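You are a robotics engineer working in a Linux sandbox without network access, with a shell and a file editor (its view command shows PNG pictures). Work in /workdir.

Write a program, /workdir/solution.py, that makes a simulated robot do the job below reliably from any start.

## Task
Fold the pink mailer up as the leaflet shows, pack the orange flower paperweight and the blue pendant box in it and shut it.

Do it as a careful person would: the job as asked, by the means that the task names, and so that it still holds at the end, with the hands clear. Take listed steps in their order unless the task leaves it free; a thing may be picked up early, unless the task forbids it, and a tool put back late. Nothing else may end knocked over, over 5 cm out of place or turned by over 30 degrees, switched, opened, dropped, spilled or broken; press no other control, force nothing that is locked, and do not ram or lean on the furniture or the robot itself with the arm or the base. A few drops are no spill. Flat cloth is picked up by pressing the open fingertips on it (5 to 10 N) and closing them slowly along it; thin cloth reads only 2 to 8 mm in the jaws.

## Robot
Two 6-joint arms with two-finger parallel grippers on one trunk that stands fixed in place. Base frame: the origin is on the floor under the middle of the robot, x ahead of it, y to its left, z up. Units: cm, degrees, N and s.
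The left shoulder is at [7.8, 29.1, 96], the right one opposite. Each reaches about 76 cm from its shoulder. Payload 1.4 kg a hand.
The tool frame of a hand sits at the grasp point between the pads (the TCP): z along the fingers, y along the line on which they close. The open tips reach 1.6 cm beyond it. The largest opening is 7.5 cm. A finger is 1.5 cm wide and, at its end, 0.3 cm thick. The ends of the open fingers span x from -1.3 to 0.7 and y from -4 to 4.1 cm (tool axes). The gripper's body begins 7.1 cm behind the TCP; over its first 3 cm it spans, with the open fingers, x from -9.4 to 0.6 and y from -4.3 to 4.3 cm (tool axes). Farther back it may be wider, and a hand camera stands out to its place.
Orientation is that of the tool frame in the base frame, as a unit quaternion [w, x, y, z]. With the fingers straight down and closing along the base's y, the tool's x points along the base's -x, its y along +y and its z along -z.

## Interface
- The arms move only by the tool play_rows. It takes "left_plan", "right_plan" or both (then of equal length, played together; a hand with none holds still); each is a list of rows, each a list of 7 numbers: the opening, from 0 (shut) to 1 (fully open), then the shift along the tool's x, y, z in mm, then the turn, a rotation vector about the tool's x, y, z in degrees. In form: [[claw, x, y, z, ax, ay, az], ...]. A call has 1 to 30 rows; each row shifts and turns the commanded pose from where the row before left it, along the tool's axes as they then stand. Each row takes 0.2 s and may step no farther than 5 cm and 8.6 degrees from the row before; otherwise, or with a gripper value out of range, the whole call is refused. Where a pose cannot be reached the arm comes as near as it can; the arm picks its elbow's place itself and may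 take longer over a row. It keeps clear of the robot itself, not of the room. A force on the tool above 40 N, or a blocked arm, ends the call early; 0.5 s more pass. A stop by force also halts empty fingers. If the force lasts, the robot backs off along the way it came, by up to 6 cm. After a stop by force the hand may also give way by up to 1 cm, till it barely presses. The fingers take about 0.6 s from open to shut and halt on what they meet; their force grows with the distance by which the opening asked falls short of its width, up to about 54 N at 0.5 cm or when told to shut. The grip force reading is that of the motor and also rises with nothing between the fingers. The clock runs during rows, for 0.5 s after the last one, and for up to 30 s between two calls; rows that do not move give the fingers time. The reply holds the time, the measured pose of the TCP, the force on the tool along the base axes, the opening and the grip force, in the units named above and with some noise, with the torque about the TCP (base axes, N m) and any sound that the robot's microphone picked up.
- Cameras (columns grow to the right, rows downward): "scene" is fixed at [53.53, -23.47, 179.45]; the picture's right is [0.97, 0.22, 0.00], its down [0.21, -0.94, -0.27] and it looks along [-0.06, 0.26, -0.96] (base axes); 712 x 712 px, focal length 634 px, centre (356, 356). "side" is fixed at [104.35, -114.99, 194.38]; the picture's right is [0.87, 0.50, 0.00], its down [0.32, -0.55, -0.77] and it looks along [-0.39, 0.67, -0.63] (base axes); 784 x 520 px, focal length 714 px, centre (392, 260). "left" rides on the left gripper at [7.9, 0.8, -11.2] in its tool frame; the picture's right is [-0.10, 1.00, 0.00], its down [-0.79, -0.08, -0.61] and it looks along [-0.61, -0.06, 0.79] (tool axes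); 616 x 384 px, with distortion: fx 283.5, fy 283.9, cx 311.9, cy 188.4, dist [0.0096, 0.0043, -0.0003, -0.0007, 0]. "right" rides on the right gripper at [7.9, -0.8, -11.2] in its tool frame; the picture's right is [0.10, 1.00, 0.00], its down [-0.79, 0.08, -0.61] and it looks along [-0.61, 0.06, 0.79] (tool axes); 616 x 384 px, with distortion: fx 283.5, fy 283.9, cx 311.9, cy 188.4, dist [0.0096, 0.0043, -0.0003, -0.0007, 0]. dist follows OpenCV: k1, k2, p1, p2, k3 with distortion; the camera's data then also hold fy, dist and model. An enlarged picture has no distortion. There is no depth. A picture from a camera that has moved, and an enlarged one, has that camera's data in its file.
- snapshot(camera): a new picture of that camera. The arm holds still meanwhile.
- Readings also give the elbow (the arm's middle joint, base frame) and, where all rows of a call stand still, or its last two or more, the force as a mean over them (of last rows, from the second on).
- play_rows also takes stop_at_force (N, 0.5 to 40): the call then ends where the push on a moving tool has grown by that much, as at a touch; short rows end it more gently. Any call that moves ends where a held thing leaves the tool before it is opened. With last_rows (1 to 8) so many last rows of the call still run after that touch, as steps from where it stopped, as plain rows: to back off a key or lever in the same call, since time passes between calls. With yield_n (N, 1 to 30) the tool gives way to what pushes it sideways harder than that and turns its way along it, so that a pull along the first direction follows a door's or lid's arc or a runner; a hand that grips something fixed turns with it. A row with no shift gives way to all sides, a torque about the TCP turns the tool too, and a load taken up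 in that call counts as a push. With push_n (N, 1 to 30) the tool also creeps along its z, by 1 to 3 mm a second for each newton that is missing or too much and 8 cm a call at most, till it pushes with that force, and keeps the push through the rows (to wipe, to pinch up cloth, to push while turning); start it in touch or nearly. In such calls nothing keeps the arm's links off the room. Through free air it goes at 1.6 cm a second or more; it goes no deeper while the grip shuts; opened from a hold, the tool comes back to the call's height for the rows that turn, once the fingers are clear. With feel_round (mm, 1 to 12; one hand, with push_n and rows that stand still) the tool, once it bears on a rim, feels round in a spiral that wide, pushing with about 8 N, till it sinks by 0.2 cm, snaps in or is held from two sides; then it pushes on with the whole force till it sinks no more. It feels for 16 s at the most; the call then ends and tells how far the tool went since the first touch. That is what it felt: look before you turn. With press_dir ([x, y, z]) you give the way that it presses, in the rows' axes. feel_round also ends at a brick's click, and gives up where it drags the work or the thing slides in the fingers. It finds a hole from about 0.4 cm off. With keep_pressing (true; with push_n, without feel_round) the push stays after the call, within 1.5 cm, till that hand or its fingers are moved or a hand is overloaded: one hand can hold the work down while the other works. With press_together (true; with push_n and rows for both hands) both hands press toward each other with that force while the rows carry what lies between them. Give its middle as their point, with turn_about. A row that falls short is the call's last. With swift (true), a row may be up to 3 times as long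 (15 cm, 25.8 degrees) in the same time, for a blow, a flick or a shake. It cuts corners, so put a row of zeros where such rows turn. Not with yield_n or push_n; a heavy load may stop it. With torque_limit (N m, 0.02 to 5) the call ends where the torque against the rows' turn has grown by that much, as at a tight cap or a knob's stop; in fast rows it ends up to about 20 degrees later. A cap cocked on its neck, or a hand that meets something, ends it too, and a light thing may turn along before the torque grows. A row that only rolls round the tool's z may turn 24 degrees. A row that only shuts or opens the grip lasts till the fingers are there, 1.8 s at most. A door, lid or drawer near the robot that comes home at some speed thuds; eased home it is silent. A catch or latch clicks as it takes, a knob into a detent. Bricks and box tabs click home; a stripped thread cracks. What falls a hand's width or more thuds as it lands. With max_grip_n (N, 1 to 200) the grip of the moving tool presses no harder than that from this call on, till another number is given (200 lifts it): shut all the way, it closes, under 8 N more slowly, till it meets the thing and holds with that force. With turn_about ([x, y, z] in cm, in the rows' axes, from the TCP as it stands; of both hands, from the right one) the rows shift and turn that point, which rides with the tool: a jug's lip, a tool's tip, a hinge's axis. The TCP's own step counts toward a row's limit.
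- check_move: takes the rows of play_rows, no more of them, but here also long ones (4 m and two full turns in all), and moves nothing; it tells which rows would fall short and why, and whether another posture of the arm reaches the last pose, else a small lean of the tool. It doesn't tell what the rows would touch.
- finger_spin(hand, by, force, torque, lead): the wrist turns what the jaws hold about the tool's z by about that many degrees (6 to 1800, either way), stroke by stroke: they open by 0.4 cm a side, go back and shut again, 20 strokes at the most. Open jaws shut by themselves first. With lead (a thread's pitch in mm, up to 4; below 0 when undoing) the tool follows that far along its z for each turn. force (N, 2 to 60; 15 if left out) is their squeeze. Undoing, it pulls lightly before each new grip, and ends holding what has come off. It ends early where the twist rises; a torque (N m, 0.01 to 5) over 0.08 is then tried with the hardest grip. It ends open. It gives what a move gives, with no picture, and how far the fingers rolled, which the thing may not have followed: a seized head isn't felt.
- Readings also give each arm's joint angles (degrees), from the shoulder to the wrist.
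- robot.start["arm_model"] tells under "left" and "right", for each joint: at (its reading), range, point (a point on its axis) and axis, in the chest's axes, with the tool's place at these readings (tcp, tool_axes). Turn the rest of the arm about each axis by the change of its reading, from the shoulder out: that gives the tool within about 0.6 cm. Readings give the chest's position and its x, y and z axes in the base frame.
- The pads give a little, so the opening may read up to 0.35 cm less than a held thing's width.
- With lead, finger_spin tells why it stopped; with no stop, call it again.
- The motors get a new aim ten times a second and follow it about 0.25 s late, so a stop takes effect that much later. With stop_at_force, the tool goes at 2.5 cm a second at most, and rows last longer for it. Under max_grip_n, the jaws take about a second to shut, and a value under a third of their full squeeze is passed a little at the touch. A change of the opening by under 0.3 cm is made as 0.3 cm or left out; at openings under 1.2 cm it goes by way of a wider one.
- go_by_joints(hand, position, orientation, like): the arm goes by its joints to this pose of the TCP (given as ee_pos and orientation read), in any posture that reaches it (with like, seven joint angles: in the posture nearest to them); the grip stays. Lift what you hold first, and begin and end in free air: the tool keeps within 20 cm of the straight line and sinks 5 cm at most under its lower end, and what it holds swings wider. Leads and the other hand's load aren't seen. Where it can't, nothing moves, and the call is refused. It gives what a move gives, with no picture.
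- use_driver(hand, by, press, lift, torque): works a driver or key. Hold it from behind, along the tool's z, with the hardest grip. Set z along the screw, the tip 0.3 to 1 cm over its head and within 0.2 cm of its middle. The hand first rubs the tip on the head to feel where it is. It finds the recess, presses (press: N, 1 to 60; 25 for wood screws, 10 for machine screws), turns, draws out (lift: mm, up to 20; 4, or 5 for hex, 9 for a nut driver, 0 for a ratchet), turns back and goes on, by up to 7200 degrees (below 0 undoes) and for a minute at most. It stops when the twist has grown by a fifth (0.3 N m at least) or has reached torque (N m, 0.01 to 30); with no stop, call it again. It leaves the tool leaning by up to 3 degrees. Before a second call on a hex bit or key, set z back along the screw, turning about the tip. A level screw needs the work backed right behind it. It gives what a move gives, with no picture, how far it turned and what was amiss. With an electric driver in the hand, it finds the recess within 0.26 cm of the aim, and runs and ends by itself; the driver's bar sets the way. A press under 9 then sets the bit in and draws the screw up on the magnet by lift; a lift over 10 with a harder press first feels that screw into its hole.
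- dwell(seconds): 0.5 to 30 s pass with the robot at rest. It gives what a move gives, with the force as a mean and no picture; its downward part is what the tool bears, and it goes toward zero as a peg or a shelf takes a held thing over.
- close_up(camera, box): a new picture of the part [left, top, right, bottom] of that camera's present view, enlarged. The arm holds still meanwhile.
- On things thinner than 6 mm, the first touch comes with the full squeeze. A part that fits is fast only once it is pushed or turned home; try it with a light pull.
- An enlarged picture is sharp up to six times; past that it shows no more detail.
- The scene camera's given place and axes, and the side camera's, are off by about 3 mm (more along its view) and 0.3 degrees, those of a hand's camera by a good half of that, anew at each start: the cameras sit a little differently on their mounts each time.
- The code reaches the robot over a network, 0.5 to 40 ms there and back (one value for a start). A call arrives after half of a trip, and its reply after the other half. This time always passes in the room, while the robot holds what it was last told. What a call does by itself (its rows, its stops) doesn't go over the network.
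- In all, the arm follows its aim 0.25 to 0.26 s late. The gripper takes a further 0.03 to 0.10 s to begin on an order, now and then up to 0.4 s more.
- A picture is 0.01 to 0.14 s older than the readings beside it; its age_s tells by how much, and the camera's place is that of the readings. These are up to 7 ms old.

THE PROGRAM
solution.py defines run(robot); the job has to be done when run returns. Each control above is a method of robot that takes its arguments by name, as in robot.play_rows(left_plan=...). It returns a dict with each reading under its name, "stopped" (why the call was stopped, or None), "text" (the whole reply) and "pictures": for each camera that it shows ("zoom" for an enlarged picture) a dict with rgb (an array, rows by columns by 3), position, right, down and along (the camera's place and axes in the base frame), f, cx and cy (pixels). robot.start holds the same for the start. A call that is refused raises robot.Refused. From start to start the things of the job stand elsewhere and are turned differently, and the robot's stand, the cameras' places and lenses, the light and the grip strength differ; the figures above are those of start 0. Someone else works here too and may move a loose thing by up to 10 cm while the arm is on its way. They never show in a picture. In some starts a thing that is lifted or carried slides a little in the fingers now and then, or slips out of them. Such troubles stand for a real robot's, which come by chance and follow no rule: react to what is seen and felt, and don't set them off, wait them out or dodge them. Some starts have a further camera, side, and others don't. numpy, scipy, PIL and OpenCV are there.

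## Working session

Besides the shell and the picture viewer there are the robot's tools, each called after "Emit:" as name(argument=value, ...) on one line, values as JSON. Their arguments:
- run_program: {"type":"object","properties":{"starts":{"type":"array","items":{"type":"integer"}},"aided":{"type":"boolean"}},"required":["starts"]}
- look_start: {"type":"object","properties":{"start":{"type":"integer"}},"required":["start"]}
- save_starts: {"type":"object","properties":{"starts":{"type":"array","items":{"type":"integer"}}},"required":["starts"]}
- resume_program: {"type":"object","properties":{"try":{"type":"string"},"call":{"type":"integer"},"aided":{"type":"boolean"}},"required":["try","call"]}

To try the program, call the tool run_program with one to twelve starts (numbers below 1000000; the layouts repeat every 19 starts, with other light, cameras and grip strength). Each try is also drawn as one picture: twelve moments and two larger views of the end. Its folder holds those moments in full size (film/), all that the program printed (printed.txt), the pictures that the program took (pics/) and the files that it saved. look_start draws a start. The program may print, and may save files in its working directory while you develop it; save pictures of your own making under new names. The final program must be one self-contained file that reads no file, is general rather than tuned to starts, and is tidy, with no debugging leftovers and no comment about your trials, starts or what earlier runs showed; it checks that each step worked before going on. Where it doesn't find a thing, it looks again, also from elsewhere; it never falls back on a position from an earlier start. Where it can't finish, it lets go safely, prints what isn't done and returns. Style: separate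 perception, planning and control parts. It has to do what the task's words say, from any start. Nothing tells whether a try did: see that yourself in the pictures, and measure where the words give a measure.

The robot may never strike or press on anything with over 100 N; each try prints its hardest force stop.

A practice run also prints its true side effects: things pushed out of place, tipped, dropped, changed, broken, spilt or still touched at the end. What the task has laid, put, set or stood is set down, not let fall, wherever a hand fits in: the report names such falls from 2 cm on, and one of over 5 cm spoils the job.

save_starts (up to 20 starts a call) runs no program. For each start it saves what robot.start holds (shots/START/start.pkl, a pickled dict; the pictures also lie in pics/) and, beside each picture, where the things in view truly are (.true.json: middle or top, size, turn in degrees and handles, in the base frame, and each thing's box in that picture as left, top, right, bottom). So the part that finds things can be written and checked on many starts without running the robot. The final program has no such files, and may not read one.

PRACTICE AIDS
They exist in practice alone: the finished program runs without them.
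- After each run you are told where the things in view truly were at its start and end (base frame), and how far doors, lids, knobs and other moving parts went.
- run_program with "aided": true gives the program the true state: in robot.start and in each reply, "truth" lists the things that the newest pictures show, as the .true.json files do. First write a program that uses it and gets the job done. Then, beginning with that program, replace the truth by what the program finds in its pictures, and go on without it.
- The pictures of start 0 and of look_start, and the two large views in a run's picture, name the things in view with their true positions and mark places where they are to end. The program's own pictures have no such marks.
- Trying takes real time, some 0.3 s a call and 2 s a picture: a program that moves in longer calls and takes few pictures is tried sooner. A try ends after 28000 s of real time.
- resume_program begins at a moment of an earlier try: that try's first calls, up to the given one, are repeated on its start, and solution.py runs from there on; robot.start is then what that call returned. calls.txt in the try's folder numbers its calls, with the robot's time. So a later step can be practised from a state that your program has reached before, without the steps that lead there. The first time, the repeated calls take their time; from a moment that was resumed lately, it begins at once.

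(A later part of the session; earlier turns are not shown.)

```bash
cd /workdir && ls && wc -l src/*.py && cat b3.sh
```

```text
b1.sh
b2.sh
b3.sh
pics
runs
shots
solution.py
src
start0
tools
   161 src/a_geom.py
    89 src/b_model.py
   173 src/c_plan.py
   154 src/d_ctrl.py
    15 src/dev1.py
    44 src/dev2.py
    44 src/dev3.py
    30 src/e1.py
    23 src/e10.py
     9 src/e11.py
    20 src/e12.py
     9 src/e13.py
    27 src/e14.py
    20 src/e15.py
    10 src/e16.py
    14 src/e17.py
    10 src/e18.py
     8 src/e19.py
    25 src/e2.py
    11 src/e20.py
    11 src/e21.py
     7 src/e22.py
     9 src/e23.py
     7 src/e24.py
     5 src/e25.py
     6 src/e26.py
     4 src/e27.py
     9 src/e28.py
     4 src/e29.py
    18 src/e3.py
    22 src/e30.py
    10 src/e31.py
    28 src/e32.py
    32 src/e33.py
    39 src/e34.py
    46 src/e35.py
    44 src/e36.py
    25 src/e4.py
     7 src/e40.py
    24 src/e5.py
    16 src/e6.py
     8 src/e7.py
    26 src/e8.py
     6 src/e9.py
   349 src/e_steps.py
   108 src/extra1.py
   146 src/f_skills.py
    26 src/kin0.py
    46 src/lib0.py
   117 src/lib1.py
   505 src/x_lab.py
  2606 total
#!/bin/bash
# b3.sh exp [run mark]
( cat src/a_geom.py src/b_model.py src/c_plan.py src/e_steps.py src/d_ctrl.py src/f_skills.py src/dev2.py src/dev3.py src/$1.py
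if [ -n "$2" ]; then echo "STATE='$(base64 -w0 runs/$2/mark_$3.pkl)'"; grep "MARK $3 " runs/$2/printed.txt >&2; else echo STATE=None; fi ) > solution.py
python3 -c "import ast;ast.parse(open('solution.py').read())"
```

```bash
cd /workdir && cat src/a_geom.py src/b_model.py
```

```text
import time

import cv2
import numpy as np
from scipy.spatial import ConvexHull
from scipy.spatial.transform import Rotation

# ============================================================================ geometry

X, Y, Z = np.eye(3)


def unit(v):
    v = np.asarray(v, float)
    return v / np.maximum(np.linalg.norm(v, axis=-1, keepdims=True), 1e-9)


def sin(deg):
    return np.sin(np.radians(deg))


def cos(deg):
    return np.cos(np.radians(deg))


def wrap(deg, period=360):
    return (deg + period / 2) % period - period / 2


def turn(axis, deg):
    """Rotation matrices about a unit axis; the angle may be an array."""
    k = np.cross(np.eye(3), axis)
    deg = np.asarray(deg, float)[..., None, None]
    return np.eye(3) + sin(deg) * k + (1 - cos(deg)) * (k @ k)


def rot_exp(vec):
    return Rotation.from_rotvec(np.radians(vec)).as_matrix()


def rot_log(R):
    return np.degrees(Rotation.from_matrix(R).as_rotvec())


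def apply(R, v):
    return (R @ np.asarray(v, float)[..., None])[..., 0]


def transpose(R):
    return np.swapaxes(R, -1, -2)


# ============================================================================ the arms

SIDE = {"left": 1, "right": -1}
OTHER = {"left": "right", "right": "left"}
JOINT_RANGE = np.array([[-148, 173], [-88, 118], [2, 175], [-88, 88], [2, 178], [-118, 118.0]])
JOINT_FRICTION = np.array([0.3, 1.05, 0.9, 0.7, 0.65, 0.6])  # dead band, degrees
JOINT_STIFFNESS = np.array([80, 80, 80, 10, 10, 10.0])  # N m per radian
UPPER_ARM, FOREARM, WRIST = np.array([0, 0, 26.4]), np.array([-6, 0, 24.5]), 7.4
TIP = np.array([-0.1, 0, 1.6])  # the middle between the fingertips, from the TCP
HAND = np.array([4.4, 0, 16.63]) + TIP  # the same point, from the wrist
FULL_GAP = 7.5
FINGERS_DOWN = np.diag([-1.0, 1, -1])


def link_frames(hand, q):
    """(origin, axes) of the upper arm, the forearm, the wrist link and the fingertips."""
    side = SIDE[hand]
    q = np.moveaxis(np.asarray(q, float), -1, 0)
    swing = turn(Z, -side * q[0])
    upper, fore, wrist = (swing @ turn(Y, a) for a in np.cumsum(q[1:4], axis=0))
    tool = wrist @ turn(X, -side * (q[4] - 90)) @ turn(Z, -side * q[5])
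    shoulder = np.array([6, 30 * side, 96]) + 2 * swing[..., 0]
    elbow = shoulder + upper @ UPPER_ARM
    knuckle = elbow + fore @ FOREARM
    centre = knuckle + WRIST * wrist[..., 2]
    return (shoulder, upper), (elbow, fore), (centre, wrist), (centre + tool @ HAND, tool)


def forward(hand, q):
    return link_frames(hand, q)[3]


def inverse(hand, tip, R):
    """Joint angles for a pose of the fingertips, and the degrees left to the nearest limit."""
    side = SIDE[hand]
    w = np.moveaxis(tip - R @ HAND - [6, 30 * side, 96], -1, 0)
    azimuth = np.degrees(np.arctan2(w[1], w[0]))
    M = turn(Z, -azimuth) @ R
    pitch = np.degrees(np.arctan2(M[..., 0, 2], M[..., 2, 2])) % 360
    yaw = np.degrees(np.arcsin(np.clip(-M[..., 1, 2], -1, 1)))
    M = turn(X, -yaw) @ turn(Y, -pitch) @ M
    roll = np.degrees(np.arctan2(M[..., 1, 0], M[..., 0, 0]))
    out, up = np.hypot(w[0], w[1]) - 2 - WRIST * sin(pitch), w[2] - WRIST * cos(pitch)
    a, b = np.linalg.norm(UPPER_ARM), np.linalg.norm(FOREARM)
    stretch = (out**2 + up**2 - a * a - b * b) / (2 * a * b)
    bend = np.degrees(np.arccos(np.clip(stretch, -1, 1)))
    lift = np.degrees(np.arctan2(out, up) - np.arctan2(b * sin(bend), a + b * cos(bend)))
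    elbow = bend + np.degrees(np.arctan2(-FOREARM[0], FOREARM[2]))
    q = np.stack([-side * azimuth, lift, elbow, pitch - lift - elbow, 90 - side * yaw, -side * roll], -1)
    spare = np.minimum(q - JOINT_RANGE[:, 0], JOINT_RANGE[:, 1] - q).min(-1)
    return q, np.minimum(spare, np.where(stretch < 1, 0.4 * bend - 4, 100 * (1 - stretch) - 4))


def jacobian(hand, q):
    """Shift (cm) and turn (degrees) of the fingertips for a degree of each joint."""
    side = SIDE[hand]
    (shoulder, upper), (elbow, fore), (centre, wrist), (tip, tool) = link_frames(hand, q)
    points = [shoulder - 2 * np.cross(upper[:, 1], Z), shoulder, elbow, elbow + fore @ FOREARM, centre, centre]
    axes = np.array([-side * Z, upper[:, 1], upper[:, 1], upper[:, 1], -side * wrist[:, 0], -side * tool[:, 2]])
    return np.r_[np.radians(np.cross(axes, tip - np.array(points))).T, axes.T]


def beads(a, b, n):
    return np.linspace(np.array(a, float), np.array(b, float), n)


# Spheres (x, y, z, radius) that fill each link, in its frame.
UPPER_BALLS = beads((0, 0, 8, 4), (0, 0, 26.4, 4.2), 4)
FORE_BALLS = np.r_[beads((-5.5, 0, 3, 3.8), (-6, 0, 20, 3.4), 5), [(-6, -1.2, 24.5, 3.6), (-6, 1.2, 24.5, 3.6)]]
WRIST_BALLS = np.array([(-4, 0, -4.5, 3.3), (-4.5, 0, 0, 3.6), (-7.3, 0, 0, 3.6), (0, 0, 0, 3.5)])
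PALM_BALLS = np.array(
    [(-4.3, 0, -12.5, 3.2), (-4.3, 0, -15.5, 3.2)]
    + [(x, y, -9.4, 1.6) for x in (-8, -4.3, -0.5) for y in (-3.5, 0, 3.5)]
    + [(1, 0, -13.7, 1), (3.4, 0, -13.7, 1), (5.8, 0, -13.7, 1), (8.8, 0, -13.7, 2.4)]
)
FINGER_BALLS = np.array(
    [(0, 0.2, -0.4, 0.35), (0.3, 0.25, -1.3, 0.35), (-0.7, 0.25, -1.3, 0.35), (0.2, 0.35, -2.5, 0.45),
     (-1.6, 0.35, -2.5, 0.45), (0.1, 0.55, -4, 0.6), (-1.3, 0.55, -4, 0.6), (-2.6, 0.5, -4, 0.55),
     (-0.2, 0.9, -5.7, 0.9), (-2.2, 0.9, -5.7, 0.9), (-4.2, 0.7, -5.9, 0.8), (-0.5, 1.2, -7.5, 1.2),
     (-3.2, 1.2, -7.5, 1.2), (-5.8, 0.9, -7.6, 0.9), (-8.4, 0.8, -8.2, 0.9)]
)
RADII = np.concatenate([b[:, 3] for b in (UPPER_BALLS, FORE_BALLS, WRIST_BALLS, PALM_BALLS, FINGER_BALLS, FINGER_BALLS)])
FROM_TIP = np.r_[np.full(len(RADII) - 2 * len(FINGER_BALLS), 12.0), -FINGER_BALLS[:, 2], -FINGER_BALLS[:, 2]]


def arm_balls(hand, q, gap):
    """Centres of the spheres that fill an arm, for any number of postures."""
    upper, fore, wrist, tool = link_frames(hand, q)
    finger = FINGER_BALLS[:, :3] + np.asarray(gap, float)[..., None, None] / 2 * Y
    parts = ((upper, UPPER_BALLS), (fore, FORE_BALLS), (wrist, WRIST_BALLS), (tool, PALM_BALLS),
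             (tool, finger), (tool, finger * [1, -1, 1]))
    return np.concatenate([p[..., None, :] + balls[..., :3] @ transpose(R) for (p, R), balls in parts], -2)


class Block:
    """A box-shaped obstacle, given by its corners in a frame."""

    def __init__(self, low, high, origin=(0, 0, 0), axes=np.eye(3)):
        low, high = np.array(low, float), np.array(high, float)
        self.axes, self.half = axes, (high - low) / 2
        self.centre = origin + axes @ (low + high) / 2

    def distance(self, points):
        d = np.abs((points - self.centre) @ self.axes) - self.half
        return np.linalg.norm(np.maximum(d, 0), axis=-1) + np.minimum(d.max(-1), 0)


BEAM = Block((-7.5, -43, 79.8), (16.4, 43, 85.8))
MAST = Block((-7, -5, 85), (3, 5, 160))


# ============================================================================ the mailer

TABLE = 74.0
CARD = 0.3  # thickness
HALF_DEPTH, EAR_U, WALL_U, TOP_U, INNER_U, WING_U = 5.15, 8.49, 8.83, 14.12, 14.81, 7.7
LID_V, TUCK_V = 10.46, 20.42


def blank_panels():
    """name: (parent, point on the crease, way out from it, outline); u to the right, v to the lid."""

    def both(half):
        return half + [(-u, v) for u, v in half[::-1]]

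    ear = [(8.5, 5.5), (12.83, 5.5), (13.22, 5.92), (13.22, 8.67), (10.8, 10.07), (8.5, 10.25)]
    front = both([(0.3, -9.35), (0.78, -9.64), (1.07, -10.37), (8.5, -10.37), (8.5, -5.15)])
    tuck = both([(7.24, 20.42), (7.24, 22.86), (7.07, 23.7), (6.6, 24.42), (5.88, 24.89), (5.04, 25.06)])
    panels = {
        "base": (None, (0, 0), (0, 0), both([(8.83, -5.15), (8.83, 5.15)])),
        "front wall": ("base", (0, -HALF_DEPTH), (0, -1), front),
        "back wall": ("base", (0, HALF_DEPTH), (0, 1), both([(8.5, 5.15), (8.5, 10.46)])),
        "lid": ("back wall", (0, LID_V), (0, 1), both([(7.74, 10.46), (7.74, 20.42)])),
        "tuck flap": ("lid", (0, TUCK_V), (0, 1), tuck),
    }
    for side, s in (("right", 1), ("left", -1)):
        for name, parent, crease, outline in (
            ("front ear", "front wall", EAR_U, [(u, -v) for u, v in ear[::-1]]),
            ("back ear", "back wall", EAR_U, ear),
            ("outer wall", "base", WALL_U, [(8.83, -5.15), (9.4, -5.28), (14.12, -5.28), (14.12, 5.28), (9.4, 5.28), (8.83, 5.15)]),
            ("wall top", side + " outer wall", TOP_U, [(14.12, -4.9), (14.81, -4.87), (14.81, 4.87), (14.12, 4.9)]),
            ("inner wall", side + " wall top", INNER_U, [(14.81, -4.87), (19.88, -4.56), (19.88, 4.56), (14.81, 4.87)]),
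            ("lid wing", "lid", WING_U, [(7.74, 10.7), (8.5, 10.85), (9.15, 11.2), (9.85, 11.8), (10.6, 12.6), (12.08, 14.96), (12.08, 18.2), (7.74, 19.75)]),
        ):
            panels[f"{side} {name}"] = (parent, (s * crease, 0), (s, 0), [(s * u, v) for u, v in outline[::s]])
    flat = lambda points: np.pad(np.array(points, float), [(0, 0)] * (np.ndim(points) - 1) + [(0, 1)])
    return {name: (parent, flat(at), flat(way), flat(outline)) for name, (parent, at, way, outline) in panels.items()}


PANELS = blank_panels()
PANEL_SIDES = {name: ConvexHull(panel[3][:, :2]).equations for name, panel in PANELS.items()}


class Mailer:
    """Where the mailer lies and how far each crease is folded."""

    def __init__(self, xy, yaw, folds=()):
        self.origin, self.yaw = np.array([xy[0], xy[1], TABLE]), yaw
        self.axes = turn(Z, yaw)
        self.folds = {name: 0.0 for name in PANELS}
        self.folds.update(folds)

    def folded(self, changes):
        return Mailer(self.origin, self.yaw, {**self.folds, **changes})

    def at(self, u, v, height=0.0):
        return self.origin + self.axes @ [u, v, height]

    def way(self, u, v, up=0.0):
        return self.axes @ [u, v, up]

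    def frames(self):
        """For each panel the (origin, axes) that take a point of the flat blank to its place."""
        frames = {"base": (self.origin + CARD / 2 * Z, self.axes)}
        for name, (parent, crease, way, _) in PANELS.items():
            if parent:
                origin, axes = frames[parent]
                fold = turn(np.cross(way, Z), self.folds[name])
                frames[name] = (origin + axes @ (crease - fold @ crease), axes @ fold)
        return frames

    def on(self, panel, u, v, inward=0.0):
        """The place of a panel's point, which is given as on the flat blank."""
        origin, axes = self.frames()[panel]
        return origin + axes @ [u, v, inward]

    def facing(self, panel):
        """The way that a panel's inner face looks."""
        return self.frames()[panel][1][:, 2]

    def distances(self, points):
        """For each panel, how far points are from it."""
        distances = {}
        for name, (origin, axes) in self.frames().items():
            local = (points - origin) @ axes
            beside = (local[..., :2] @ PANEL_SIDES[name][:, :2].T + PANEL_SIDES[name][:, 2]).max(-1)
            distances[name] = np.hypot(np.maximum(beside, 0), local[..., 2]) - CARD / 2
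        return distances
```

```bash
cd /workdir && cat src/c_plan.py
```

```text
# ============================================================================ planning

REST = np.array([0, -12, 82, 80, 90, 0.0])  # joint angles of an arm that is out of the way
NO_LOAD = np.zeros(6)


class Stuck(Exception):
    """A step can't be planned or didn't work."""


def hand_attitudes():
    leans = [np.eye(3)]
    for tilt in range(8, 73, 8):
        count = 4 * max(2, round(tilt / 8 + 0.6))
        leans += [turn(np.array([cos(a), sin(a), 0]), tilt) for a in np.arange(count) * 360 / count]
    return np.array([lean @ turn(Z, roll) @ FINGERS_DOWN for lean in leans for roll in range(0, 360, 30)])


ATTITUDES = hand_attitudes()


def tip_reach(R, way, gap=0.0):
    """How far the fingertips' ends stand out from their middle along a way."""
    along = np.abs(way @ R)
    return 0.55 * along[..., 0] + (0.22 + gap / 2) * along[..., 1]


class Scene:
    """What the arms have to keep clear of."""

    def __init__(self, mailer, things):
        self.mailer, self.things = mailer, things

    def clearance(self, balls, mailer=None, touching=(), other=None):
        """Spare room of arm postures, in cm beyond what is needed."""
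        room = np.minimum(BEAM.distance(balls), MAST.distance(balls)) - RADII - 2
        room[..., :2] = 9
        near_tip = np.minimum(0.12 * FROM_TIP, 1)
        for name, block in self.things.items():
            gaps = block.distance(balls) - RADII - near_tip
            room = np.minimum(room, np.where(FROM_TIP < 8, 9, gaps) if name in touching else gaps)
        gaps = balls[..., 2] - TABLE
        for name, distance in (mailer or self.mailer).distances(balls).items():
            gaps = np.minimum(gaps, np.where(FROM_TIP < 7, 9, distance) if name in touching else distance)
        gaps = (gaps - RADII) / np.maximum(near_tip, 0.3) - 0.6
        room = np.minimum(room, np.where(FROM_TIP < (2 if touching else 0), 9, gaps)).min(-1)
        return room if other is None else np.minimum(room, arm_clearance(balls, other))


def arm_clearance(balls, other):
    """Spare room between postures of one arm and one or more of the other."""
    other = other.reshape(-1, 3)
    radii = np.resize(RADII, len(other))
    squares = (balls**2).sum(-1)[..., None] + (other**2).sum(-1) - 2 * balls @ other.T
    return ((np.sqrt(np.maximum(squares, 0)) - radii).min(-1) - RADII).min(-1) - 1.3


def tightness(room):
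    return np.where(room < 0, 40 - 20 * room, 0) + 1.5 * np.maximum(2 - room, 0) ** 2


class Station:
    """A place that the fingertips have to pass, with what is asked of the hand there.

    place and liking are functions of the hand's attitudes; liking is a cost, about 1 for a fair one.
    """

    def __init__(self, place, liking, gap=0.0, mailer=None, touching=(), load=NO_LOAD, steady=1.0, turned=np.eye(3), attitudes=None):
        self.place = place if callable(place) else lambda R: np.broadcast_to(place, R.shape[:-1])
        self.liking, self.gap, self.mailer, self.touching, self.steady = liking, gap, mailer, touching, steady
        self.load, self.turned, self.attitudes = np.r_[load, 0, 0, 0][:6], turned, attitudes


class Course:
    """The attitudes in which one hand can pass a row of stations."""

    def __init__(self, scene, hand, stations, attitudes=None, keep=420):
        self.hand, self.stations, self.options = hand, stations, []
        usual = scene.mailer.axes @ ATTITUDES if attitudes is None else attitudes
        for station in stations:
            attitudes = usual if station.attitudes is None else station.attitudes
            R = station.turned @ attitudes
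            tips = station.place(R)
            q, spare = inverse(hand, tips, R)
            cost = station.liking(R) + tightness((spare - 7) / 5)
            best = np.argsort(cost)[:keep]
            best = best[cost[best] <= max(35, cost.min())]
            balls = arm_balls(hand, q[best], station.gap)
            cost = cost[best] + tightness(scene.clearance(balls, station.mailer, station.touching))
            self.options.append((cost, q[best], tips[best], attitudes[best], balls))

    def best(self, other=None, start=None):
        """(cost, poses, spheres) of the best way through, past the other arm's spheres."""
        total, trail, before = None, [], None
        for station, (cost, q, _, R, balls) in zip(self.stations, self.options):
            if other is not None:
                cost = cost + tightness(arm_clearance(balls, other))
            if total is None:
                total = cost if start is None else cost + np.abs(q - start).max(1) / 120
            else:
                swing = np.degrees(np.arccos(np.clip((np.einsum("aij,bij->ab", R, before[1]) - 1) / 2, -1, 1)))
                jump = np.abs(q[:, None] - before[0]).max(-1)
                step = total + station.steady * (swing / 25 + (swing / 22) ** 2) + 50 * (jump > 70)
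                trail.append(step.argmin(1))
                total = cost + step.min(1)
            before = q, R
        picks = [total.argmin()]
        for back in trail[::-1]:
            picks.insert(0, back[picks[0]])
        chosen = [[part[k] for part in option] for option, k in zip(self.options, picks)]
        poses = [Pose(c[2], s.turned @ c[3], s.gap, s.load) for c, s in zip(chosen, self.stations)]
        return total.min(), poses, np.array([c[4] for c in chosen])


class Pose:
    """An aim for one hand: fingertips, attitude, opening and the push (N, N cm) to exert."""

    def __init__(self, tip, R, gap, load=NO_LOAD):
        self.tip, self.R, self.gap, self.load = np.array(tip, float), R, gap, np.r_[load, 0, 0, 0][:6]

    def but(self, shift=0.0, gap=None, load=None):
        return Pose(self.tip + shift, self.R, self.gap if gap is None else gap, self.load if load is None else load)


def plan_transit(scene, hand, start, goal, gap, other):
    """Joint angles that lead an arm from one posture to another through free air."""
    nodes = [start, goal, REST]
    for end in (start, goal):
        tip, R = forward(hand, end)
        home = unit((forward(hand, REST)[0] - tip) * [1, 1, 0])
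        for shift in (4 * Z, 10 * Z, 18 * Z, -6 * R[:, 2], 6 * home + 3 * Z, 10 * home + 12 * Z, 5 * X + 6 * Z):
            nodes.append(inverse(hand, tip + shift, R)[0])
    chance = np.random.default_rng(0)
    mix = chance.dirichlet([1, 1, 0.7], 90) @ np.array(nodes[:3])
    nodes = np.r_[nodes, mix + chance.normal(0, [12, 14, 14, 18, 18, 25], mix.shape)]
    room = lambda q: scene.clearance(arm_balls(hand, q, gap), other=other)
    spare = room(nodes)
    usable = (spare > 1) & (nodes > JOINT_RANGE[:, 0] + 6).all(1) & (nodes < JOINT_RANGE[:, 1] - 6).all(1) & (nodes[:, 2] > 30)
    usable[:2] = True
    nodes, spare = nodes[usable], spare[usable]
    length = (np.abs(nodes[:, None] - nodes) * [1.5, 1.5, 1.5, 1, 1, 0.8]).max(-1) + 8
    checked = set()
    for _ in range(250):
        route = shortest_route(length)
        if route is None:
            break
        for a, b in zip(route, route[1:]):
            if (a, b) not in checked:
                checked.add((a, b))
                share = np.linspace(0, 1, int(length[a, b] / 3) + 2)
                ramp = share * length[a, b] / 15
                need = np.minimum(np.minimum(spare[a] - 0.2 + ramp, spare[b] - 0.2 + ramp[::-1]), 1)
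                if (room(nodes[a] + share[:, None] * (nodes[b] - nodes[a])) < need).any():
                    length[a, b] = length[b, a] = np.inf
                    break
        else:
            return nodes[route[1:]]
    raise Stuck(f"no free way for the {hand} arm")


def shortest_route(length):
    """The shortest way from node 0 to node 1 of a graph, or None."""
    total, back = length[0].copy(), np.zeros(len(length), int)
    for _ in range(5):
        step = total[:, None] + length
        better = step.min(0) < total
        back, total = np.where(better, step.argmin(0), back), np.minimum(total, step.min(0))
    route = [1]
    while route[0]:
        route.insert(0, back[route[0]])
    return route if np.isfinite(total[1]) else None
```

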